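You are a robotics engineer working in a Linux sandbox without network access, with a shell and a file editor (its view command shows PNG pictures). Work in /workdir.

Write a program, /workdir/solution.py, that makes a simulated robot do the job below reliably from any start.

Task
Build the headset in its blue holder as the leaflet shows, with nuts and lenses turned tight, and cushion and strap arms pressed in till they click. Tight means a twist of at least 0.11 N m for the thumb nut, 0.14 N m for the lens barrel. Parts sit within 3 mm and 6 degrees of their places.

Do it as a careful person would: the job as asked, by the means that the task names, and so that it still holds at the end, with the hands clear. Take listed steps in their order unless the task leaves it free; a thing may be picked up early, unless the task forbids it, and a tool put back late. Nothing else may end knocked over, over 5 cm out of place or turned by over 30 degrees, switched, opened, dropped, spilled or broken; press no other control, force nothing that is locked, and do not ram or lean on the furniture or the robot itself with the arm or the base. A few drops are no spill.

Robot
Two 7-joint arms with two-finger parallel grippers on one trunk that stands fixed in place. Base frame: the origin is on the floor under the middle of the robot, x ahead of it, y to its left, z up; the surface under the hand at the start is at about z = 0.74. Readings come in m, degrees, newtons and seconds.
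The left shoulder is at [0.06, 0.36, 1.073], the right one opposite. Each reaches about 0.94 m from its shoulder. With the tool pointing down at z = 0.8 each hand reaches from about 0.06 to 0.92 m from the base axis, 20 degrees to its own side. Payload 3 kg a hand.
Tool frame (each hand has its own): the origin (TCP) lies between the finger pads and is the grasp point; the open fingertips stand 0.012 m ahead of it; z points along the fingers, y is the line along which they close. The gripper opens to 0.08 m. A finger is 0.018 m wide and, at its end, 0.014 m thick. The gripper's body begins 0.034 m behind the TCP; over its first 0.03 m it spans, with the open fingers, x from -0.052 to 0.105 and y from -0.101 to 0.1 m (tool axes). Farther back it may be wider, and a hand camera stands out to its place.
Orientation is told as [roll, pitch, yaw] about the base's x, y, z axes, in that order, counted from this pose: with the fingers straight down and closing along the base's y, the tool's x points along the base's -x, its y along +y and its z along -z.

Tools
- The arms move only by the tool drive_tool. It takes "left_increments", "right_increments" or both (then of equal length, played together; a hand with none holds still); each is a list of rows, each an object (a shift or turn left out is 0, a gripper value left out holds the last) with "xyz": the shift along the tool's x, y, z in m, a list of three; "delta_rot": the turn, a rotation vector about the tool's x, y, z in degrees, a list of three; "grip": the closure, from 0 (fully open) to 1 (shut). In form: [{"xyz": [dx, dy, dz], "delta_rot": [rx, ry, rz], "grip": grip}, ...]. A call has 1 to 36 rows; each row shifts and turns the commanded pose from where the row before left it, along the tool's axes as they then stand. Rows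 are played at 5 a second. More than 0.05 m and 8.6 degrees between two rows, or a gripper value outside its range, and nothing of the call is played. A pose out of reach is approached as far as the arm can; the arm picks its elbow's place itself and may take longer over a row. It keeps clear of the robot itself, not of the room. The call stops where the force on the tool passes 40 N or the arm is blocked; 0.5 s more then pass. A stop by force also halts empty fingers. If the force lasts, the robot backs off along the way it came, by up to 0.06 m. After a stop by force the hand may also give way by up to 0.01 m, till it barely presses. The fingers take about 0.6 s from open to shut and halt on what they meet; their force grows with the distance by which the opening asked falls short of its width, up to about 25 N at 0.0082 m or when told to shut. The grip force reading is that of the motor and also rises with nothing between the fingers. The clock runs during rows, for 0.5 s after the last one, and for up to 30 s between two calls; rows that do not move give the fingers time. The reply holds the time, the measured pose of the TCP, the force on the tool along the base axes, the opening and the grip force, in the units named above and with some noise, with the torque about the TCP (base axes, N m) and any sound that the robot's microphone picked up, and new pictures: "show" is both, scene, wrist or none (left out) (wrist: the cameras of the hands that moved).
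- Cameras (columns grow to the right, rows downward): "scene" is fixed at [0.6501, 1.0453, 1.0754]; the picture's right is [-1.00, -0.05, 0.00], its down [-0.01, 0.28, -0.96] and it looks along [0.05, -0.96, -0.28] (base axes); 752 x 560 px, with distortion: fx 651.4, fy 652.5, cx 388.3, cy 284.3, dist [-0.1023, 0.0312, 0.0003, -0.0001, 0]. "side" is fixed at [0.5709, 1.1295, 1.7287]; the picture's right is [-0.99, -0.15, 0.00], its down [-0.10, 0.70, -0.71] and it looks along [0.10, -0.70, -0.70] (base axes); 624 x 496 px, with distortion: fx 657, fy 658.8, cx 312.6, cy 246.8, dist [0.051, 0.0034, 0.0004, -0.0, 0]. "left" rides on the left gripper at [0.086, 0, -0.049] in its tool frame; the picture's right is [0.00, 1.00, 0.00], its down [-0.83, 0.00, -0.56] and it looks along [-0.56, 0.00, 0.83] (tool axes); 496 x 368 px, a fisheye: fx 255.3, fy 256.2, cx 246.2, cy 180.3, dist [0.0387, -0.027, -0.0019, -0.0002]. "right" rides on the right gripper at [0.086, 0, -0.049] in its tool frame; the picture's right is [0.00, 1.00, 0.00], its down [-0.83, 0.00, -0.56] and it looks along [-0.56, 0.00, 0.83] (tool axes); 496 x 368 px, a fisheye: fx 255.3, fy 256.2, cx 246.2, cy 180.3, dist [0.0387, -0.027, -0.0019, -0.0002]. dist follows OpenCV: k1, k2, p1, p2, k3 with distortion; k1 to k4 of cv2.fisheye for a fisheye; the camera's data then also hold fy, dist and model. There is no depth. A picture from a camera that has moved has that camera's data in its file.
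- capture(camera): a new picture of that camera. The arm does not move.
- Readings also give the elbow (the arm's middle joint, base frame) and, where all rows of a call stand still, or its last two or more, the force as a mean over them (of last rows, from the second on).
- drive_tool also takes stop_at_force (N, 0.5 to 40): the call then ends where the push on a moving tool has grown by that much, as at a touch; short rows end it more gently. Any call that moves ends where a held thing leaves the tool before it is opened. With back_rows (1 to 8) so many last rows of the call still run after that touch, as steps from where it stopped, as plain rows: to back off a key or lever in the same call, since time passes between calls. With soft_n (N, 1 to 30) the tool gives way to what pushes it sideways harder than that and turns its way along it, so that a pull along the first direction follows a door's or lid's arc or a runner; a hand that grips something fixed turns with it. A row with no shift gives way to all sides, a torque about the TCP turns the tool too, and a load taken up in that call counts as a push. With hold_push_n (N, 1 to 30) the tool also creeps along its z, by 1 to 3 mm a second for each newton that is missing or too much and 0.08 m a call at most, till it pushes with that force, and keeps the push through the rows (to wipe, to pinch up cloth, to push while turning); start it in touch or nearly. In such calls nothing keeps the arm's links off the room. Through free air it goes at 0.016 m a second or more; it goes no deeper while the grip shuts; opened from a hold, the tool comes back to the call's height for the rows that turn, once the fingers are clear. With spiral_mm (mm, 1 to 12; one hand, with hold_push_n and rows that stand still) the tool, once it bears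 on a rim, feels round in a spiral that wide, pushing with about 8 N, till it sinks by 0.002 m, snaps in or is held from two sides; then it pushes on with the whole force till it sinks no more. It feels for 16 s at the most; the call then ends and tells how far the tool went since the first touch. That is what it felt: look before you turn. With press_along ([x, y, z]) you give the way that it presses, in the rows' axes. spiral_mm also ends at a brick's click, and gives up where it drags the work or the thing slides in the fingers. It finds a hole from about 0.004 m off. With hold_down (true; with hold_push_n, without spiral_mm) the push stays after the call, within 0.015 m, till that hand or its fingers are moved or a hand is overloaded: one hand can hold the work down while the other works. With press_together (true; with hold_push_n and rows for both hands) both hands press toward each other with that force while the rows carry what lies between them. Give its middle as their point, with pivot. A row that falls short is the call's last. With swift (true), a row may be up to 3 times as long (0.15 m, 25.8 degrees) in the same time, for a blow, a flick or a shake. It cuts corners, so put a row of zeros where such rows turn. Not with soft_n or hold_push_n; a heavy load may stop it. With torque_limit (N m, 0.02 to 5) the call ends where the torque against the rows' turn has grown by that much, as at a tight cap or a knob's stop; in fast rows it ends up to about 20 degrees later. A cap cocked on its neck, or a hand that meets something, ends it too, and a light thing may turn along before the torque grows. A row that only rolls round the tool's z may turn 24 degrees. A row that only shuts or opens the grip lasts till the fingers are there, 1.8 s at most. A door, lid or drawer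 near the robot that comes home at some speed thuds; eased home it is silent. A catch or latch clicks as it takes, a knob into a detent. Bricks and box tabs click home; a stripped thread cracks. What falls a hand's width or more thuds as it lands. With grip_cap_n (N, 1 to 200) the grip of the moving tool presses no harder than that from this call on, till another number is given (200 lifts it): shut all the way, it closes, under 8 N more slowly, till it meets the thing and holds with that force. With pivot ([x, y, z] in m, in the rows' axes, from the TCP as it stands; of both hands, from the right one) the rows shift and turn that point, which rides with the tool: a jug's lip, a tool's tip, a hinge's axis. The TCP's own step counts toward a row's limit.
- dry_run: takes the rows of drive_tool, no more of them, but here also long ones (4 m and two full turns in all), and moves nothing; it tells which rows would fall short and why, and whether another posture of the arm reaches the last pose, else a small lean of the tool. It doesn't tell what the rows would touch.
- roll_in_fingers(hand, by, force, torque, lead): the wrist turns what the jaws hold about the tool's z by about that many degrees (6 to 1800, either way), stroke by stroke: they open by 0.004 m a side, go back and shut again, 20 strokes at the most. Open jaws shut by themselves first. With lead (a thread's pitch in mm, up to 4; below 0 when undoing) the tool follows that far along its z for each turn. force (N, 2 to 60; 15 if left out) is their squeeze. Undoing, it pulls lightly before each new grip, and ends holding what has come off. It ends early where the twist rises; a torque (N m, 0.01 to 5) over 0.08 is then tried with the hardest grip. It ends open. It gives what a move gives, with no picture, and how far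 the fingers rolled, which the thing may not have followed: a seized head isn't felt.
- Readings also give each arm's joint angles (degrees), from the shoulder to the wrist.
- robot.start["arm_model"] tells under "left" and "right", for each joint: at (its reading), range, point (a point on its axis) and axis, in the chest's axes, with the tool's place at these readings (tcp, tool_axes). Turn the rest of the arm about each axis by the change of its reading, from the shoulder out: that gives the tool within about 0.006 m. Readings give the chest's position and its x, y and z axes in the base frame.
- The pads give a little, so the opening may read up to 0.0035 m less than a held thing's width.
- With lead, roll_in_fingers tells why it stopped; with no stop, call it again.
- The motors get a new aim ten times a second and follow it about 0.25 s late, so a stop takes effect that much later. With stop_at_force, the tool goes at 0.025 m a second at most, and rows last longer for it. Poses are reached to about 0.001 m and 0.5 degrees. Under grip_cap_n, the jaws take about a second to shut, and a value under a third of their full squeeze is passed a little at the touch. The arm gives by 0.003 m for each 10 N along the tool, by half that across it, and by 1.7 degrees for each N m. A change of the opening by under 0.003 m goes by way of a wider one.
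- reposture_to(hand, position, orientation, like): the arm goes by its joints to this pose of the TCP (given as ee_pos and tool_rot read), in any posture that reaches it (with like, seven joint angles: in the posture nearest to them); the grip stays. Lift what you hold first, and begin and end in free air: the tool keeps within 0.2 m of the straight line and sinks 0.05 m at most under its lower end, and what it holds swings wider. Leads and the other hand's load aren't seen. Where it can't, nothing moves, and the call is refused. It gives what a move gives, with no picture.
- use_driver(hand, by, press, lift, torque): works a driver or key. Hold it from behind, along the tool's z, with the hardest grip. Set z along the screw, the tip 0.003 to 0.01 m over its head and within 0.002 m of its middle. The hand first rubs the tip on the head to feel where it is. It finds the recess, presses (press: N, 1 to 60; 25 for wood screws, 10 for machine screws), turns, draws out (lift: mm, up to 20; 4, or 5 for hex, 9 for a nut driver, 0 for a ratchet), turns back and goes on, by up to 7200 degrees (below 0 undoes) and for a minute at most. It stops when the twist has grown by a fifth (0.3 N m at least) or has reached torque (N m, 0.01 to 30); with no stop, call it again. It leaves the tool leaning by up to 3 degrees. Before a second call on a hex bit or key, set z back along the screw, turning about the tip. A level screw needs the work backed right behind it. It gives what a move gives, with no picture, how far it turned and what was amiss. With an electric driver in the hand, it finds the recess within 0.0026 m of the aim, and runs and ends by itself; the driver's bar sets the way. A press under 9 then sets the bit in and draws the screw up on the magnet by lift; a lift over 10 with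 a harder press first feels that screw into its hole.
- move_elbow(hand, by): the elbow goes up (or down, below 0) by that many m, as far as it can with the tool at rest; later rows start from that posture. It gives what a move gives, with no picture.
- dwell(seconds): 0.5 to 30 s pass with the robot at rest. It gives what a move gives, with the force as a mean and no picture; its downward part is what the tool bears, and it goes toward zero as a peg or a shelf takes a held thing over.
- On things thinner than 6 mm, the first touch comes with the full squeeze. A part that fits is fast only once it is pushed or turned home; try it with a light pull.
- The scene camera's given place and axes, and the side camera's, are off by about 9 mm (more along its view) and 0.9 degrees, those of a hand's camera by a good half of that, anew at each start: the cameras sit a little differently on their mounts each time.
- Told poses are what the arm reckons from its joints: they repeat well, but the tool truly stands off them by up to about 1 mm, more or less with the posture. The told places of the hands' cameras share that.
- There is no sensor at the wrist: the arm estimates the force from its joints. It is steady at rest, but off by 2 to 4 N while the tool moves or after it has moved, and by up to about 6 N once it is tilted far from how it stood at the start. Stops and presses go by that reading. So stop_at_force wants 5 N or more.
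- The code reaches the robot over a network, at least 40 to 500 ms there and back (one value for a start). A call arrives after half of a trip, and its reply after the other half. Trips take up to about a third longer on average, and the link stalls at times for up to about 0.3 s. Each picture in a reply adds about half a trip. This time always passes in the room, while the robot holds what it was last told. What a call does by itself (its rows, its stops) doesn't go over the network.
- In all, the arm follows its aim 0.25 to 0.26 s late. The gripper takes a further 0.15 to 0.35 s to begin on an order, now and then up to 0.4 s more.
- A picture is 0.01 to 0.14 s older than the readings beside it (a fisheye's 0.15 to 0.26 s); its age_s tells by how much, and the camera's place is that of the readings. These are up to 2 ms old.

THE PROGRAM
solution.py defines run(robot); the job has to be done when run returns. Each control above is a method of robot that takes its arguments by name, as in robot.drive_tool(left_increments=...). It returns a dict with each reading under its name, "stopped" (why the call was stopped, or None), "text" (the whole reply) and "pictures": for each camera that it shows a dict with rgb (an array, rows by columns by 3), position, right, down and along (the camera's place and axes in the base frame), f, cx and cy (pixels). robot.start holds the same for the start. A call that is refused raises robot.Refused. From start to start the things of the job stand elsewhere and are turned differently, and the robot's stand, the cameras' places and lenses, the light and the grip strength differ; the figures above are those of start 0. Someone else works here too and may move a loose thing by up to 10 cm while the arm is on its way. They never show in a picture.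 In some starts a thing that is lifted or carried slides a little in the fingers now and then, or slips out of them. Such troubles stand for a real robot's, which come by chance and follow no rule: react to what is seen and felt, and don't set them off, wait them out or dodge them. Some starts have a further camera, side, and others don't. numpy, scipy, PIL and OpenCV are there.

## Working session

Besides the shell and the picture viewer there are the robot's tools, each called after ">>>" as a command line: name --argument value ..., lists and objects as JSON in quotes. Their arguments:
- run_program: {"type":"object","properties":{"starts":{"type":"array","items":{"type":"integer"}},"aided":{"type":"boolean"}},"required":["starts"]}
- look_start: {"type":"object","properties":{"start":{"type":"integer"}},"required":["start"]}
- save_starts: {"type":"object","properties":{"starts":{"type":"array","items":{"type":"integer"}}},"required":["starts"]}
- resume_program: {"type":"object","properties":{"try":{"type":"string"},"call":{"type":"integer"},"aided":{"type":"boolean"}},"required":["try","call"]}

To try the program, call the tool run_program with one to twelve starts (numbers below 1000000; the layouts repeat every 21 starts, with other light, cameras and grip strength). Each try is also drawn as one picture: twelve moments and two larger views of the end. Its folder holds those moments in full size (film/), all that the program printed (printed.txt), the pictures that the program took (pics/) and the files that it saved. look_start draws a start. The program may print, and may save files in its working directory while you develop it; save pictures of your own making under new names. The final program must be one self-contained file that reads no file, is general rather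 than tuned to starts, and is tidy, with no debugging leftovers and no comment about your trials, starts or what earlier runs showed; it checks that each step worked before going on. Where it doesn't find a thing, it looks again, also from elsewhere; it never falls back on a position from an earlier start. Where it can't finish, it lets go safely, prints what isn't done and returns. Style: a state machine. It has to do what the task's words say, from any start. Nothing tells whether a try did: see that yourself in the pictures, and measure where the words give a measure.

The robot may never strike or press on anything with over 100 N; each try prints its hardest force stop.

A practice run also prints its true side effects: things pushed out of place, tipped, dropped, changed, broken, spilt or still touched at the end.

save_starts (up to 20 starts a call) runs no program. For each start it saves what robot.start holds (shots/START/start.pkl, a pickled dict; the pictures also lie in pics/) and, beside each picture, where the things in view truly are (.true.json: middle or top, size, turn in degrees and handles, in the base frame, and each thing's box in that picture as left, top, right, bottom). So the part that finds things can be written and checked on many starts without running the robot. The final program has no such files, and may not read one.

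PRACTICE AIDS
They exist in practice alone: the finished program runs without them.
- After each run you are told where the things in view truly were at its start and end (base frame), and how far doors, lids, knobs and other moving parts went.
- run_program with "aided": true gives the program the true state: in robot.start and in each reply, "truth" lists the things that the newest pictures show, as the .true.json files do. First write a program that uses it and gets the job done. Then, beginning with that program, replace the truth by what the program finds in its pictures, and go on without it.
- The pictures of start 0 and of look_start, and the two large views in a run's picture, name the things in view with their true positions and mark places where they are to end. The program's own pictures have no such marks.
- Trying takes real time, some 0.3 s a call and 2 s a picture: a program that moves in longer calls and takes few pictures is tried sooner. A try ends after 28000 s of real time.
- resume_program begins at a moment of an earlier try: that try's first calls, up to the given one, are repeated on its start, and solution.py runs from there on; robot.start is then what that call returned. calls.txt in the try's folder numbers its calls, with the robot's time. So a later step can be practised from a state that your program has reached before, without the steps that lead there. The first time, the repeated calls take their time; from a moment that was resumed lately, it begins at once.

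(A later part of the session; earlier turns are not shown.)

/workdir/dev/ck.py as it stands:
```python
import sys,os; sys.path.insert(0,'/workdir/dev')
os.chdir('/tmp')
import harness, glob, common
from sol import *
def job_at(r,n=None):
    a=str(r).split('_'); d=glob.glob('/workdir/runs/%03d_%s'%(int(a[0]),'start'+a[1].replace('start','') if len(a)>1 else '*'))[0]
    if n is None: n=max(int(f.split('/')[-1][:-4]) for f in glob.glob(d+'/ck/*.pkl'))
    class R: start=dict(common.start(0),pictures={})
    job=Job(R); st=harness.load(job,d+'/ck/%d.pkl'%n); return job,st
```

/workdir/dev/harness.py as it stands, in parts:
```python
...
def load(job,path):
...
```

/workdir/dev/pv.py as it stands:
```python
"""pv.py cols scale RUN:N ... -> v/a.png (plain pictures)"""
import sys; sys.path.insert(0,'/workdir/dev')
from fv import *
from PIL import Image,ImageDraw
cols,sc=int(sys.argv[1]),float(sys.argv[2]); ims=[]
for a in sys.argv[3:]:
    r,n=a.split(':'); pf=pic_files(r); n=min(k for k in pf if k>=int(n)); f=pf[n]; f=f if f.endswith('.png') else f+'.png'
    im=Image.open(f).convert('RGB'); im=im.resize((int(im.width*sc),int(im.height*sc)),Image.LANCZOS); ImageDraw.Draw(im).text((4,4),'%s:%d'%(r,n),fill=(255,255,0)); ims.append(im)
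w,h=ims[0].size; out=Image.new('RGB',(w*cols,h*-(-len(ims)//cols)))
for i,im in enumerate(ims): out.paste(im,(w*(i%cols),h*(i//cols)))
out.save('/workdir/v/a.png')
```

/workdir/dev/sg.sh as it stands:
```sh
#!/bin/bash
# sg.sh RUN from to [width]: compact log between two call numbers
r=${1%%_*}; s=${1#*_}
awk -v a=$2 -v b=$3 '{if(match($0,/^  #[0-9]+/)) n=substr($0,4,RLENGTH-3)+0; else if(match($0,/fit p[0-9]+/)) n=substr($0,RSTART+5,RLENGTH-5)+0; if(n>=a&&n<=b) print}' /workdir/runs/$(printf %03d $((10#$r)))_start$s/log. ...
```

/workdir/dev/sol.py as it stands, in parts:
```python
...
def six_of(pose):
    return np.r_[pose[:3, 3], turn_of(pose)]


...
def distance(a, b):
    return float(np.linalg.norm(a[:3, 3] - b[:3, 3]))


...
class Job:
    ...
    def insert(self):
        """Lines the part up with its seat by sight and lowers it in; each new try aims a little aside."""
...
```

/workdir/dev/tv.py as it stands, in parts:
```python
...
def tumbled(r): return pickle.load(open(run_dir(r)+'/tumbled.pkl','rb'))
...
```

```bash
cd /workdir; dev/sg.sh 44_52 320 392 150 | grep -v "^seen\|^TRUE\|^fit" | grep -v "^[A-Z_]* @"
```

```text
#321 789s L 2r  [760.8 23.2 826.5] pg[-0.53 -0.18 17.32 -0.18 0.07 0.03] w14.7 F [0.7 1.4 -0.2] 
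#322 792s L 11r saf=8.0 [760.9 23.1 813.7] pg[-0.43 -0.04 4.52 -0.08 0.07 0.03] w14.7 F [0.6 1.0 -0.4] STOP 11 force
#324 794s L 2r  [760.9 23.1 813.7] pg[-0.06 -0.43 4.47 -0.08 0.12 0.21] w14.7 F [-0.4 1.6 2.0] 
#325 796s L 6r  [760.9 23.2 813.4] [0.1 -0.3 154.3] w14.7 F [0.4 -0.7 1.1] 
#326 805s L 30r  [761.2 23.1 812.6] [-0.2 0.1 154.3] w14.7 F [0.4 0.5 -1.2] 
#327 813s L 30r  [761.4 23.5 813.3] [-0.1 -0.1 154.0] w14.7 F [-1.4 0.1 -1.2] 
#328 821s L 30r  [761.5 23.3 812.4] [0.1 -0.1 154.2] w14.7 F [-2.5 1.1 -1.2] 
#329 829s L 30r  [761.6 23.1 811.9] [0.2 -0.1 154.5] w14.7 F [-0.1 -1.3 -0.7] 
#330 837s L 30r  [761.7 23.1 811.1] [-0.2 0.0 154.3] w14.7 F [-1.7 -0.2 -1.3] 
#331 845s L 30r  [761.4 23.5 810.3] [-0.1 0.0 154.0] w14.7 F [-2.1 -0.4 -0.6] 
#332 852s L 30r  [761.3 23.4 809.6] [0.0 0.2 154.5] w14.7 F [-1.3 -1.4 0.0] 
#333 860s L 30r  [761.9 22.6 810.4] [-0.1 0.1 154.0] w15.2 F [1.9 -1.8 -1.4] 
#335 869s L 30r  [761.5 23.2 810.1] [0.0 0.2 154.5] w14.7 F [2.2 -2.7 0.1] 
#336 872s L 11r  [761.9 24.3 809.8] [-0.1 0.2 -32.6] w20.6 F [1.1 -0.2 -1.6] 
#337 885s L roll_in_fingers by=55 force=25 torque=0.135 [761.3 23.3 809.3] [0.0 0.2 -38.1] w23.4 F [-0.1 2.0 -1.3] fingers rolled: 2.0 | strokes: 2 | 
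STOPPED the twist at the wrist rose to the torque asked for
#338 887s L 4r  [761.4 23.3 849.6] [0.0 0.2 -38.1] w23.4 F [-0.6 1.0 -0.9] 
#340 894s L 24r  [601.0 660.3 1019.2] [0.0 0.0 -0.2] w23.4 F [-1.1 1.5 -1.1] 
#341 898s R 17r  [534.6 -299.4 806.3] [0.1 -0.2 0.0] w30.2 F [-0.4 -0.9 -0.4] 
#343 900s R 3r  [534.4 -300.4 783.0] [0.1 -0.1 0.0] w30.2 F [-0.8 -0.8 1.0] 
#344 902s R 7r saf=8.0 [534.8 -300.3 761.4] [0.1 -0.2 0.0] w30.2 F [-1.4 0.2 -0.3] 
#345 904s R 2r  [534.7 -300.4 761.3] [0.1 -0.1 0.0] w15.0 F [-1.4 -0.1 -0.3] 
DROP thumb nut row 6 of 17 at [ 195. -147.   26.]
#347 907s R 11r  [665.1 -195.7 786.9] pg[75.79 -91.41 -21.95 0.07 -0.13 -36.99] w22.1 F [-1.1 0.4 0.1] 
#348 909s R 2r  [665.0 -196.0 786.9] pg[76.09 -91.50 -21.95 0.07 -0.13 -37.09] w0.0 F [0.0 0.4 -0.5] 
#349 910s R 3r  [664.6 -196.1 817.0] [0.0 0.0 51.7] w0.0 F [-0.9 -0.6 -0.5] 
#350 913s R 9r  [658.6 -202.2 912.6] [0.1 15.0 45.3] w80.0 F [-0.7 -0.1 -1.2] 
#352 918s R 19r  [672.1 -201.3 912.1] [0.2 14.7 145.1] w80.0 F [-1.0 -1.0 1.9] 
#354 926s R 33r  [660.1 -189.2 911.7] [0.2 15.0 -54.9] w80.0 F [0.0 0.8 -0.7] 
TUMBLED [351, 353, 355] thumb nut merit 0.56 FAR [612.2 -238.5 748.6] yaw 37 tilt 0 flat
#356 955s R 21r  [620.0 -231.4 799.5] [0.1 -10.1 45.1] w80.0 F [-0.1 0.3 -1.1] 
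#358 960s R 18r  [603.5 -232.3 799.4] [0.1 -9.9 145.1] w80.0 F [-0.5 -1.6 -0.5] 
#360 968s R 32r  [618.9 -248.1 800.6] [-0.1 -9.9 -54.8] w80.0 F [-2.8 0.1 1.2] 
TUMBLED [357, 359, 361] thumb nut merit 0.53 NEAR [612.2 -238.4 748.6] yaw 39 tilt 0 flat
#362 982s R 20r  [611.4 -238.3 806.6] [0.0 0.2 68.7] w30.2 F [1.2 -0.7 -0.4] 
#364 984s R 3r  [611.6 -239.7 782.9] [0.0 0.3 68.7] w30.2 F [-1.5 0.6 -0.5] 
#365 986s R 7r saf=8.0 [611.3 -239.2 761.7] [0.0 -0.3 68.7] w30.2 F [-0.1 0.2 -0.4] 
#366 988s R 2r  [611.3 -239.3 761.7] [0.0 -0.3 68.7] w15.0 F [-1.4 0.0 0.0] 
#368 992s R 16r  [757.5 -122.6 835.8] pg[0.34 -0.15 26.60 -0.10 -0.10 -0.14] w15.0 F [-0.5 0.2 -1.4] 
#369 994s R 2r saf=12.0 [757.5 -122.7 834.4] pg[0.44 -0.18 25.20 -0.20 -0.10 -0.14] w15.0 F [-0.4 -0.7 0.1] 
#371 995s R 2r  [759.3 -123.0 826.0] pg[0.37 0.51 16.56 0.36 -0.10 -0.01] w15.0 F [-0.1 0.4 -0.8] 
#372 998s R 11r saf=8.0 [759.5 -123.2 814.3] pg[0.53 0.68 4.86 0.26 0.00 -0.01] w15.0 F [-0.1 -0.8 -1.4] STOP 11 force
#374 1000s R 2r  [759.5 -123.2 814.3] pg[0.43 0.08 4.81 0.26 -0.06 -0.44] w15.0 F [-1.1 -0.3 1.2] 
#375 1003s R 8r  [759.9 -123.3 813.9] [0.3 0.1 -70.4] w15.0 F [-0.5 -0.5 -0.7] 
#376 1011s R 30r  [759.9 -123.2 812.7] [0.3 0.0 -71.0] w14.7 F [-1.4 -1.6 -1.3] 
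#377 1019s R 30r  [760.1 -122.7 812.3] [-0.2 0.2 -70.7] w14.7 F [-0.6 -0.6 1.4] 
#378 1027s R 30r  [759.0 -122.8 812.0] [0.1 -0.1 -70.8] w14.7 F [-1.2 -1.6 -0.6] 
#379 1035s R 30r  [758.8 -122.3 811.1] [0.0 0.0 -70.7] w14.7 F [-1.1 -0.7 0.6] 
#380 1042s R 30r  [759.5 -122.9 810.9] [-0.1 0.1 -70.6] w14.7 F [-0.1 -1.8 -1.1] 
#381 1051s R 30r  [759.3 -122.8 810.4] [0.0 0.1 -70.7] w14.7 F [-0.5 -0.7 -1.8] 
#382 1059s R 30r  [759.6 -122.7 809.5] [-0.2 -0.2 -70.6] w14.7 F [-0.2 -0.7 0.6] 
#383 1067s R 30r  [759.7 -123.1 809.8] [0.2 0.0 -70.7] w14.7 F [-0.2 -1.3 -0.5] 
#385 1076s R 30r  [759.4 -122.7 810.0] [0.0 0.1 -70.6] w14.2 F [-0.7 -0.3 -0.2] 
#386 1079s R 11r  [759.0 -122.2 810.5] [0.0 0.4 102.2] w21.1 F [-0.8 0.0 -1.1] 
#387 1094s R roll_in_fingers by=55 force=25 torque=0.135 [758.7 -122.6 810.6] [-0.2 -0.1 61.0] w24.3 F [-0.5 -1.0 0.1] fingers rolled: 42.0 | strokes:
STOPPED the twist at the wrist rose to the torque asked for
#388 1095s R 4r  [758.9 -122.8 850.0] [-0.2 -0.1 61.0] w24.3 F [-0.9 1.7 -0.8] 
#390 1100s R 13r  [621.3 -288.8 808.1] [0.0 0.0 -0.3] w63.4 F [-0.5 -0.2 0.6] 
#392 1102s R 3r  [622.1 -287.9 785.8] [0.0 0.0 -0.3] w63.4 F [-0.5 -0.4 -1.1] 
```

>>> resume_program --try "044_start52" --call 389

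```text
start 52: the program ran to its end; ended at 1097 s after 1 calls; force stops 0; side effects: none; picture: runs/047_start52/film.png
truly, at the start (base frame, m): main board middle [0.778, 0.155, 0.746], turned 80.0 degrees; flat battery middle [0.57, 0.148, 0.745], turned -77.0 degrees; cooling fan middle [0.652, 0.27, 0.745], turned 164.0 degrees; screen carrier middle [0.879, 0.313, 0.749], turned 171.0 degrees; visor housing middle [0.907, -0.366, 0.757], turned 173.0 degrees; camera module middle [0.548, -0.02, 0.748], turned -125.0 degrees; eye screen middle [0.717, 0.439, 0.745], turned -128.0 degrees; camera module middle [0.73, 0.312, 0.748], turned -27.0 degrees; eye screen middle [0.57, 0.238, 0.745], turned 80.0 degrees; thumb nut middle [0.722, -0.213, 0.748], turned 5.0 degrees; lens barrel middle [0.82, -0.246, 0.751], turned -72.0 degrees; strap arm middle [0.588, -0.079, 0.745], turned 90.0 degrees; thumb nut middle [0.535, -0.301, 0.748], turned 86.0 degrees; lens barrel middle [0.623, -0.289, 0.751], turned -63.0 degrees; strap arm middle [0.64, -0.025, 0.745], turned -88.0 degrees; face cushion middle [0.657, -0.439, 0.767], turned 45.0 degrees
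truly, at the end (base frame, m): main board middle [0.766, -0.05, 0.762], turned -91.0 degrees; screen carrier middle [0.766, -0.05, 0.767], turned -91.0 degrees; visor housing middle [0.76, -0.05, 0.779], turned -91.0 degrees; camera module middle [0.728, -0.002, 0.76], turned -91.0 degrees; eye screen middle [0.766, -0.081, 0.778], turned 89.0 degrees; camera module middle [0.725, -0.096, 0.76], turned 89.0 degrees; eye screen middle [0.768, -0.018, 0.778], turned 88.0 degrees; thumb nut middle [0.761, 0.023, 0.796], turned -149.0 degrees; lens barrel middle [0.82, -0.246, 0.751], turned -72.0 degrees; strap arm middle [0.588, -0.079, 0.745], turned 90.0 degrees; thumb nut middle [0.759, -0.123, 0.796], turned 86.0 degrees; lens barrel middle [0.623, -0.289, 0.751], turned -63.0 degrees; strap arm middle [0.629, -0.21, 0.745], turned 150.0 degrees; face cushion middle [0.657, -0.439, 0.767], turned 45.0 degrees; front cover middle [0.76, -0.05, 0.775], turned -91.0 degrees; leaflet middle [1.038, -0.018, 0.873], turned -74.0 degrees
```

```bash
cd /workdir; dev/sg.sh 44_52 394 516 130 | grep -v "^seen\|^TRUE\|^fit" | grep -v "^[A-Z_]* @" | awk '{ if ($0 ~ /w80|w79/) next; print}'; grep "fit p.* visor housing\|fit p.* cover" runs/044_start52/log.txt | awk '{n=substr($2,2)+0; if(n>385&&n<520) print}' | cut -c1-100
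```

```text
#394 1106s R 2r  [621.7 -288.1 763.5] [0.0 0.0 0.2] w48.6 F [-0.5 -0.1 0.3] 
DROP lens barrel row 17 of 24 at [ 49. -35.  68.]
#396 1112s R 22r  [745.6 -58.5 831.6] pg[40.51 -21.48 22.15 -0.12 -0.30 -22.46] w55.7 F [-2.1 -0.2 -0.3] 
#397 1114s R 2r  [745.7 -58.7 831.7] pg[40.69 -21.34 22.24 -0.05 -0.22 -22.56] w0.0 F [-1.7 -0.7 -0.7] 
#398 1116s R 3r  [745.6 -59.0 861.1] [0.2 0.1 126.8] w0.0 F [0.1 0.8 -1.1] 
TUMBLED [400, 402, 404] lens barrel merit 0.31 FAR [741.2 -71.6 805.0] yaw -92 tilt 4
TUMBLED [406, 408, 410] lens barrel merit 0.34 NEAR [741.5 -71.4 805.0] yaw 172 tilt 5
#411 1201s R 36r  [741.6 -72.3 860.7] [-1.1 -4.3 172.4] w63.0 F [0.2 -0.3 -0.9] 
#412 1202s R 1r  [741.6 -72.3 860.8] [-1.1 -4.3 172.4] w63.0 F [0.4 -0.4 -0.8] 
#414 1204s R 3r  [742.0 -71.9 839.2] [-1.1 -4.4 172.4] w63.0 F [-0.6 0.7 -0.9] 
#415 1206s R 7r saf=8.0 [742.1 -71.6 817.5] [-1.1 -4.3 172.4] w63.0 F [0.2 0.1 -1.7] 
#416 1208s R 2r  [742.1 -71.7 817.4] [-1.1 -4.3 172.4] w48.6 F [-0.1 0.3 -0.8] 
#418 1216s R 28r  [610.6 50.1 789.4] pg[-0.09 -0.71 26.58 -0.31 -0.08 0.50] w48.6 F [-0.2 0.3 -1.9] 
#419 1217s R 3r saf=12.0 [611.1 50.4 781.1] pg[-0.40 -0.21 18.28 -0.31 -0.08 0.00] w48.6 F [-1.0 0.5 -0.1] 
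#420 1220s R 8r saf=8.0 [611.2 49.8 762.5] pg[0.15 0.01 -0.33 -0.01 0.03 0.00] w48.6 F [-1.7 0.5 -0.2] 
#421 1221s R 2r  [611.2 49.8 762.5] pg[0.15 0.01 -0.33 -0.01 0.03 0.00] w48.6 F [-0.9 0.7 -0.4] 
#422 1223s R 2r  [611.2 49.8 762.5] [0.1 0.3 0.2] w58.6 F [-0.8 0.5 -0.2] 
#423 1224s R 4r  [610.7 49.8 808.2] [0.2 0.3 0.1] w58.6 F [-0.7 0.2 -0.5] 
#424 1230s R 26r  [598.3 -659.3 1019.5] [0.0 0.0 0.2] w58.6 F [-0.7 0.2 -1.0] 
TUMBLED [426, 428, 430] lens barrel merit 0.41 NEAR [610.0 49.7 750.8] yaw -72 tilt 0 flat
#432 1274s R 26r  [610.4 50.0 807.6] [0.0 -0.1 -42.4] w62.6 F [-0.1 1.0 -0.2] 
#434 1276s R 3r  [610.0 49.8 784.4] [0.0 -0.1 -42.4] w62.6 F [-0.5 -0.4 -0.4] 
#435 1278s R 7r saf=8.0 [609.8 50.3 762.6] [0.0 -0.1 -42.4] w62.6 F [1.4 -0.5 0.9] 
#436 1280s R 2r  [609.8 50.3 762.5] [0.0 -0.1 -42.4] w48.6 F [0.4 -0.8 0.3] 
#438 1289s R 31r  [766.8 -18.5 829.8] pg[0.45 -0.14 21.32 -0.08 0.04 -0.34] w48.6 F [-1.3 -0.1 0.1] 
#439 1290s R 2r saf=12.0 [766.9 -18.6 829.9] pg[0.51 -0.02 21.42 -0.03 0.13 0.06] w48.6 F [0.5 1.4 0.2] 
#441 1292s R 2r  [767.0 -17.2 822.5] pg[-0.17 -0.37 13.91 0.02 0.08 0.09] w48.6 F [-0.1 -1.6 -1.3] 
#442 1294s R 9r saf=8.0 [767.3 -18.0 810.6] pg[0.66 -0.08 2.01 -0.03 -0.01 0.09] w48.6 F [0.0 0.0 -0.6] STOP 9 force
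#444 1296s R 2r  [767.3 -18.0 810.6] pg[0.81 0.36 2.00 -0.09 -0.00 -0.75] w48.6 F [-0.2 0.1 -0.8] 
#445 1298s R 4r  [767.5 -18.2 809.2] [0.1 -0.1 86.8] w48.6 F [-0.1 -1.1 -3.4] 
#446 1301s R 6r  [767.4 -16.8 809.9] [0.0 0.1 134.9] w53.6 F [0.5 0.3 -0.2] 
#447 1315s R roll_in_fingers by=55 force=25 torque=0.25 [767.1 -17.7 809.6] [0.0 0.1 106.8] w73.6 F [-0.5 1.1 -0.8] fingers rolled
STOPPED the twist at the wrist rose to the torque asked for
#448 1316s R 4r  [767.6 -18.0 850.1] [0.0 0.0 106.8] w73.6 F [-0.4 0.9 -1.0] 
#450 1320s R 11r  [818.8 -248.3 807.9] [0.1 0.0 60.1] w62.6 F [1.1 -0.1 0.2] 
#452 1322s R 3r  [819.2 -247.4 785.0] [0.1 0.0 60.0] w62.6 F [-0.2 -0.2 -0.3] 
#453 1324s R 7r saf=8.0 [819.6 -247.3 763.1] [0.1 0.0 60.0] w62.6 F [-1.0 -1.1 0.9] 
#454 1327s R 2r  [819.6 -247.4 762.7] [0.1 0.0 60.0] w48.6 F [-1.2 0.5 0.0] 
DROP lens barrel row 14 of 15 at [32.  7. 74.]
#456 1332s R 16r  [767.9 -82.5 836.3] pg[-0.27 -0.33 27.75 0.13 -0.13 -0.06] w55.7 F [0.0 -0.3 -0.1] 
#457 1334s R 2r  [767.9 -82.5 836.3] pg[-0.27 -0.33 27.75 0.13 -0.13 -0.06] w0.0 F [0.2 -0.1 0.4] 
#458 1335s R 3r  [767.8 -82.9 865.8] [0.0 0.2 135.2] w0.0 F [-0.8 -0.2 -0.4] 
TUMBLED [460, 462, 464] lens barrel merit 0.26 FAR [767.5 -82.6 798.1] yaw -64 tilt 1
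TUMBLED [466, 468, 470] lens barrel merit 0.34 NEAR [767.6 -82.5 798.3] yaw -39 tilt 0
#471 1416s R 8r  [767.3 -83.4 856.0] [-0.1 -0.4 -38.4] w62.6 F [-1.4 -0.4 0.0] 
#473 1417s R 3r  [767.4 -82.7 832.3] [-0.1 -0.4 -38.4] w62.6 F [0.2 0.5 -2.3] 
#474 1420s R 7r saf=8.0 [767.2 -82.8 810.6] [-0.1 -0.4 -38.4] w62.6 F [-0.9 0.8 -0.3] 
#475 1422s R 2r  [767.7 -82.3 811.1] [0.3 -0.3 -38.5] w48.8 F [0.1 -0.6 1.0] 
#477 1427s R 20r  [611.5 129.7 789.4] pg[0.12 0.96 25.91 0.15 -0.01 -0.14] w48.8 F [-1.0 0.6 -0.9] 
#478 1429s R 3r saf=12.0 [611.4 129.8 781.7] pg[0.02 0.90 18.21 0.25 -0.01 -0.14] w48.8 F [0.2 0.3 -0.7] 
#479 1431s R 8r saf=8.0 [610.3 130.3 763.4] pg[-0.48 -0.20 -0.09 0.25 -0.01 -0.14] w48.8 F [-0.6 1.3 0.4] 
#480 1432s R 2r  [610.3 130.2 763.4] pg[-0.38 -0.20 -0.09 0.25 -0.01 -0.14] w48.8 F [-0.6 0.8 0.7] 
#481 1434s R 2r  [610.3 130.2 763.4] [0.5 -0.3 -0.1] w58.9 F [-0.3 -0.1 0.7] 
#482 1436s R 4r  [610.7 129.9 808.5] [0.5 -0.3 -0.1] w58.9 F [-0.4 -0.1 -1.3] 
#483 1442s R 28r  [600.7 -660.4 1019.1] [0.1 0.3 0.1] w58.9 F [-0.3 0.4 -0.8] 
TUMBLED [485, 487, 489] lens barrel merit 0.43 NEAR [610.2 130.3 750.8] yaw -92 tilt 0 flat
#491 1483s R 28r  [612.6 130.2 808.8] [0.1 0.2 -46.9] w62.7 F [-0.3 0.2 0.0] 
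#493 1485s R 3r  [610.3 130.4 784.8] [0.1 0.2 -46.9] w62.7 F [0.0 0.9 0.8] 
#494 1487s R 7r saf=8.0 [610.5 130.3 763.3] [0.1 0.2 -46.9] w62.7 F [-0.6 1.4 -0.6] 
#495 1490s R 2r  [610.5 130.3 763.4] [0.1 0.2 -46.9] w48.6 F [-0.6 1.3 -1.0] 
#497 1498s R 30r  [767.5 -81.2 831.3] pg[-0.45 0.36 21.96 -0.14 -0.14 -0.15] w48.6 F [-1.4 0.4 -1.7] 
#498 1499s R 2r saf=12.0 [767.6 -81.1 831.5] pg[-0.58 0.49 22.16 -0.07 -0.07 -0.15] w48.6 F [-1.5 1.6 -0.6] 
#500 1501s R 2r  [765.8 -81.5 823.7] pg[-0.23 0.08 14.33 -0.07 -0.08 0.19] w48.6 F [-1.2 -0.6 -0.6] 
#501 1504s R 10r saf=8.0 [766.4 -81.6 811.4] pg[-0.13 0.74 2.03 0.07 -0.08 0.19] w48.6 F [-0.4 -0.3 1.9] STOP 10 force
#503 1506s R 2r  [766.4 -81.6 811.4] pg[0.66 0.62 2.02 0.03 -0.06 0.12] w48.6 F [-0.8 0.7 0.9] 
#504 1508s R 4r  [766.4 -81.8 810.0] [0.0 0.2 71.9] w48.6 F [-0.1 -0.1 -2.9] 
#505 1510s R 6r  [766.4 -81.6 809.8] [0.0 0.4 124.8] w53.8 F [-0.4 1.4 -0.4] 
#506 1525s R roll_in_fingers by=55 force=25 torque=0.25 [766.7 -81.4 809.6] [-0.1 0.1 96.9] w73.8 F [0.0 -1.3 0.7] fingers rolled:
STOPPED the twist at the wrist rose to the torque asked for
#507 1527s R 4r  [766.3 -81.6 848.7] [-0.1 0.1 96.9] w73.8 F [-1.0 -0.3 1.0] 
#509 1531s R 13r  [713.5 -379.2 832.6] [0.3 0.0 135.4] w26.6 F [-0.5 -0.3 0.2] 
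#511 1533s R 3r  [716.2 -377.7 808.7] [0.3 0.0 135.4] w26.6 F [0.4 0.2 0.0] 
#512 1535s R 7r saf=8.0 [717.3 -378.8 787.5] [-0.1 -0.2 135.4] w26.6 F [-0.7 0.3 1.6] 
#513 1537s R 2r  [717.3 -378.9 787.5] [-0.2 -0.2 135.4] w13.4 F [0.2 0.7 0.9] 
#515 1543s R 25r  [668.3 -135.1 891.7] pg[-0.69 -91.40 53.32 0.38 -0.12 0.44] w13.3 F [-0.6 -0.7 0.3] 
DROP face cushion row 1 of 6 at [ -1. -61. 104.]
     fit p389 visor housing sup 0.68 n473 [0.33 -0.45 -0.19 -0.00 0.01 -0.23]
     fit p440 visor housing sup 0.58 n570 [-0.65 0.37 -0.16 -0.01 -0.01 -0.03]
     fit p443 visor housing sup 0.53 n492 [-0.06 -0.05 -0.15 -0.02 0.02 0.84]
     fit p449 visor housing sup 0.59 n544 [1.07 0.49 -0.13 -0.00 0.01 0.29]
     fit p499 visor housing sup 0.58 n460 [-0.01 -1.24 -0.12 0.00 0.01 -0.35]
     fit p502 visor housing sup 0.51 n469 [-0.77 0.06 -0.35 -0.00 0.00 0.08]
     fit p508 visor housing sup 0.56 n732 [0.76 0.07 -0.36 -0.00 0.01 0.31]
     fit p516 visor housing sup 0.52 n455 [1.14 0.11 -0.29 0.00 0.00 -0.30]
```

>>> resume_program --try "044_start52" --call 455

```text
start 52: the program ran to its end; ended at 1329 s after 1 calls; force stops 0; side effects: hs lens0 is still touched; picture: runs/048_start52/film.png
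truly, at the start (base frame, m): main board middle [0.778, 0.155, 0.746], turned 80.0 degrees; flat battery middle [0.57, 0.148, 0.745], turned -77.0 degrees; cooling fan middle [0.652, 0.27, 0.745], turned 164.0 degrees; screen carrier middle [0.879, 0.313, 0.749], turned 171.0 degrees; visor housing middle [0.907, -0.366, 0.757], turned 173.0 degrees; camera module middle [0.548, -0.02, 0.748], turned -125.0 degrees; eye screen middle [0.717, 0.439, 0.745], turned -128.0 degrees; camera module middle [0.73, 0.312, 0.748], turned -27.0 degrees; eye screen middle [0.57, 0.238, 0.745], turned 80.0 degrees; thumb nut middle [0.722, -0.213, 0.748], turned 5.0 degrees; lens barrel middle [0.82, -0.246, 0.751], turned -72.0 degrees; strap arm middle [0.588, -0.079, 0.745], turned 90.0 degrees; thumb nut middle [0.535, -0.301, 0.748], turned 86.0 degrees; lens barrel middle [0.623, -0.289, 0.751], turned -63.0 degrees; strap arm middle [0.64, -0.025, 0.745], turned -88.0 degrees; face cushion middle [0.657, -0.439, 0.767], turned 45.0 degrees
truly, at the end (base frame, m): visor housing middle [0.761, -0.051, 0.779], turned -90.0 degrees; eye screen middle [0.767, -0.082, 0.778], turned 90.0 degrees; eye screen middle [0.768, -0.018, 0.778], turned 90.0 degrees; thumb nut middle [0.76, 0.022, 0.796], turned -147.0 degrees; lens barrel middle [0.82, -0.247, 0.751], turned -72.0 degrees; strap arm middle [0.588, -0.079, 0.745], turned 90.0 degrees; thumb nut middle [0.761, -0.124, 0.796], turned 87.0 degrees; lens barrel middle [0.767, -0.019, 0.797], turned -11.0 degrees; strap arm middle [0.629, -0.21, 0.745], turned 150.0 degrees; face cushion middle [0.657, -0.439, 0.767], turned 45.0 degrees; front cover middle [0.761, -0.051, 0.775], turned -90.0 degrees; leaflet middle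 [1.038, -0.018, 0.873], turned -74.0 degrees; lens wipe box middle [1.11, -0.47, 0.775], turned -97.0 degrees
```

```bash
cd /workdir; grep -n "def cover_shape" -A24 src/30_models.py; grep -n "POCKET" src/30_models.py | head -3
```

```text
14:def cover_shape(shape=None):
15-    """The front cover with its studs and camera pockets, alone or added to a shape."""
16-    shape = shape or Shape(4.0)
17-    shape.bulk(VISOR, 6, 21, [inset(VISOR, 3)])
18-    shape.mark(VISOR, 21, 1)
19-    shape.mark(inset(VISOR, 3)[::-1], 21, 1, 0.6)
20-    shape.bulk(VISOR, 6, 11)
21-    for side in (-1, 1):
22-        shape.prism(rectangle(side * STUD, 5, 9.6, 41.6), 11, 15, sign=1, top=0.4, crease=0.4, sides=0, foot=0)
23-        shape.prism(circle(side * STUD, 0, 2.5, 12), 15, 55, top=0, crease=0, sides=0.4, foot=0)
24-        shape.bulk(circle(side * STUD, 0, 2.5, 12), 15, 60)
25-        shape.mark(circle(side * POCKET[0], POCKET[1], 5, 12), 11.2, -1, 2.0)
26-        shape.bulk(rectangle(side * POCKET[0], POCKET[1], 21.2, 21.2), 11, 16.5,
27-                   [rectangle(side * POCKET[0], POCKET[1], 17, 17)])
28-    shape.swatch('white', grid(0, 10, 110, 30, 5, 2), 11)
29-    return shape.finish()
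30-
31-
32-def holder_shape():
33-    """The blue holder with the front cover between its posts."""
34-    shape = Shape(4.0)
35-    plate = rectangle(0, 0, 235.4, 135.4)
36-    shape.prism(plate, 0, 6, top=0.6, **BARE)
37-    for side, (u, v) in itertools.product((-1, 1), ((50, -54.6), (50, 54.6), (98.6, 0))):
38-        shape.prism(circle(side * u, v, 6.1, 12), 6, 15.5, sign=-1, crease=0)
5:POCKET = (47.0, -33.5)
25:        shape.mark(circle(side * POCKET[0], POCKET[1], 5, 12), 11.2, -1, 2.0)
26:        shape.bulk(rectangle(side * POCKET[0], POCKET[1], 21.2, 21.2), 11, 16.5,
```

```bash
cd /workdir; for s in 45 48 50; do grep -B8 "Giving up" runs/044_start$s/log.txt | grep "TUMBLED\|TRUE\|CHOOSE" | tail -3; done;  grep -B8 "Giving up" runs/044_start48/log.txt | grep "TUMBLED\|TRUE\|CHOOSE" | head -3; grep -n "def nut_shape" -A12 src/30_models.py; sed -n 32,48p src/30_models.py
```

```text
      TRUE thumb nut [0.681, -0.049, 0.747] yaw -87.0 tilt 90 [0.737, 0.758]
     TUMBLED [315, 317, 319] thumb nut merit 0.29 NEAR [684.6 -53.7 747.4] yaw 162 tilt 71
CHOOSE @319
      TRUE strap arm [0.672, 0.026, 0.745] yaw 144.0 tilt 90 [0.74, 0.751]
     TUMBLED [610, 612, 614] strap arm merit 0.46 NEAR [672.3 26.1 745.4] yaw 88 tilt 0 flat
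CHOOSE @614
      TRUE thumb nut [0.761, 0.172, 0.796] yaw -17.0 tilt 0 [0.788, 0.805]
     TUMBLED [361, 363, 365] thumb nut merit 0.25 NEAR [683.1 -33.8 747.8] yaw 55 tilt 54
CHOOSE @365
      TRUE thumb nut [0.685, -0.118, 0.748] yaw -92.0 tilt 0 [0.74, 0.757]
      TRUE thumb nut [0.685, -0.118, 0.748] yaw -92.0 tilt 0 [0.74, 0.757]
      TRUE thumb nut [0.685, -0.118, 0.748] yaw -92.0 tilt 0 [0.74, 0.757]
136:def nut_shape():
137-    shape = Shape(1.5, 0)
138-    shape.prism(circle(0, 0, 7.9), 7, 17.2, sides=1.0, foot=0.3)
139-    shape.prism(circle(0, 0, 6.1), 0, 7, top=0, crease=0, sides=0.3, foot=0.3)
140-    shape.mark(circle(0, 0, 2.8, 12), 17.2, -1, 2.0)
141-    shape.mark(circle(0, 0, 2.8, 12)[::-1], 0, -1, 2.0, UNDER)
142-    shape.swatch('brass', circle(0, 0, 5.3, 8), 17.2)
143-    shape.swatch('bench', circle(0, 0, 22, 8), 0)
144-    return shape.finish()
145-
146-
147-def lens_shape():
148-    shape = Shape(2.5, 0)
def holder_shape():
    """The blue holder with the front cover between its posts."""
    shape = Shape(4.0)
    plate = rectangle(0, 0, 235.4, 135.4)
    shape.prism(plate, 0, 6, top=0.6, **BARE)
    for side, (u, v) in itertools.product((-1, 1), ((50, -54.6), (50, 54.6), (98.6, 0))):
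        shape.prism(circle(side * u, v, 6.1, 12), 6, 15.5, sign=-1, crease=0)
    shape.swatch('blue', around(inset(plate, 4), 28), 6)
    shape.swatch('blue', [(0, -40), (0, -46), (0, -52), (-8, -46), (8, -46)], 6)
    return cover_shape(shape)


def camera_shape():
    shape = Shape(1.5, 90)
    shape.prism(rectangle(0, 0, 15.4, 15.4), 0, 15.5, sides=1.0, foot=0.6)
    shape.mark(rectangle(0, 0, 9.2, 9.2), 16.2, -1)
    shape.mark(circle(0, 0, 4.9, 18)[::-1], -0.1, -1, 1.3, UNDER)
```

```bash
cd /workdir; cat > /tmp/t.py <<'E'
import sys; sys.path.insert(0,'/workdir/dev')
from ck import *
for r,n in (('44_45',319),('44_48',355),('44_50',365),('44_48',614)):
    import glob,pickle
    job,st=job_at(r,n); 
    T=pickle.load(open(glob.glob('/workdir/runs/044_start%s/tumbled.pkl'%r[3:])[0],'rb'))
    t=[t for t in T if t[0][-1][0]==n][0]; print(r,st,t[1],six_of(t[7]).round(),[(a,six_of(p)[[0,1,5]].round().tolist()) for a,p in t[5] if distance(p,t[7])<140 ][:6])
E
python3 /tmp/t.py; python3 dev/pv.py 3 1 44_45:315 44_45:317 44_48:353 44_50:361 44_50:363 44_48:612
```

```text
44_45 approach thumb nut [687. -61. 745. -44.  86. 134.] [('strap arm', [572.0, -83.0, 79.0]), (None, [761.0, -52.0, -90.0]), ('holder', [761.0, -52.0, -90.0]), ('camera module', [728.0, -5.0, -90.0]), ('camera module', [728.0, -99.0, -90.0]), ('main board', [767.0, -52.0, -90.0])]
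44_48 approach thumb nut [ 686. -118.  740.    0.    0.   82.] [('lens barrel', [642.0, -99.0, -0.0]), ('face cushion', [688.0, -242.0, -85.0]), ('camera module', [726.0, 4.0, -91.0])]
44_50 approach thumb nut [676. -33. 743.  31.  47.  51.] [('lens barrel', [713.0, -54.0, 0.0]), ('lens barrel', [558.0, -48.0, 0.0]), ('strap arm', [631.0, -30.0, 120.0]), ('camera module', [726.0, 52.0, -90.0]), ('fan', [766.0, 60.0, -90.0]), ('eye screen', [767.0, 67.0, -90.0])]
44_48 finish strap arm [672.  26. 740.   0.   0.  88.] [(None, [760.0, 52.0, -90.0]), ('holder', [760.0, 52.0, -90.0]), ('camera module', [726.0, 98.0, -90.0]), ('camera module', [727.0, 4.0, -90.0]), ('main board', [766.0, 52.0, -90.0]), ('fan', [766.0, 13.0, -90.0])]
```

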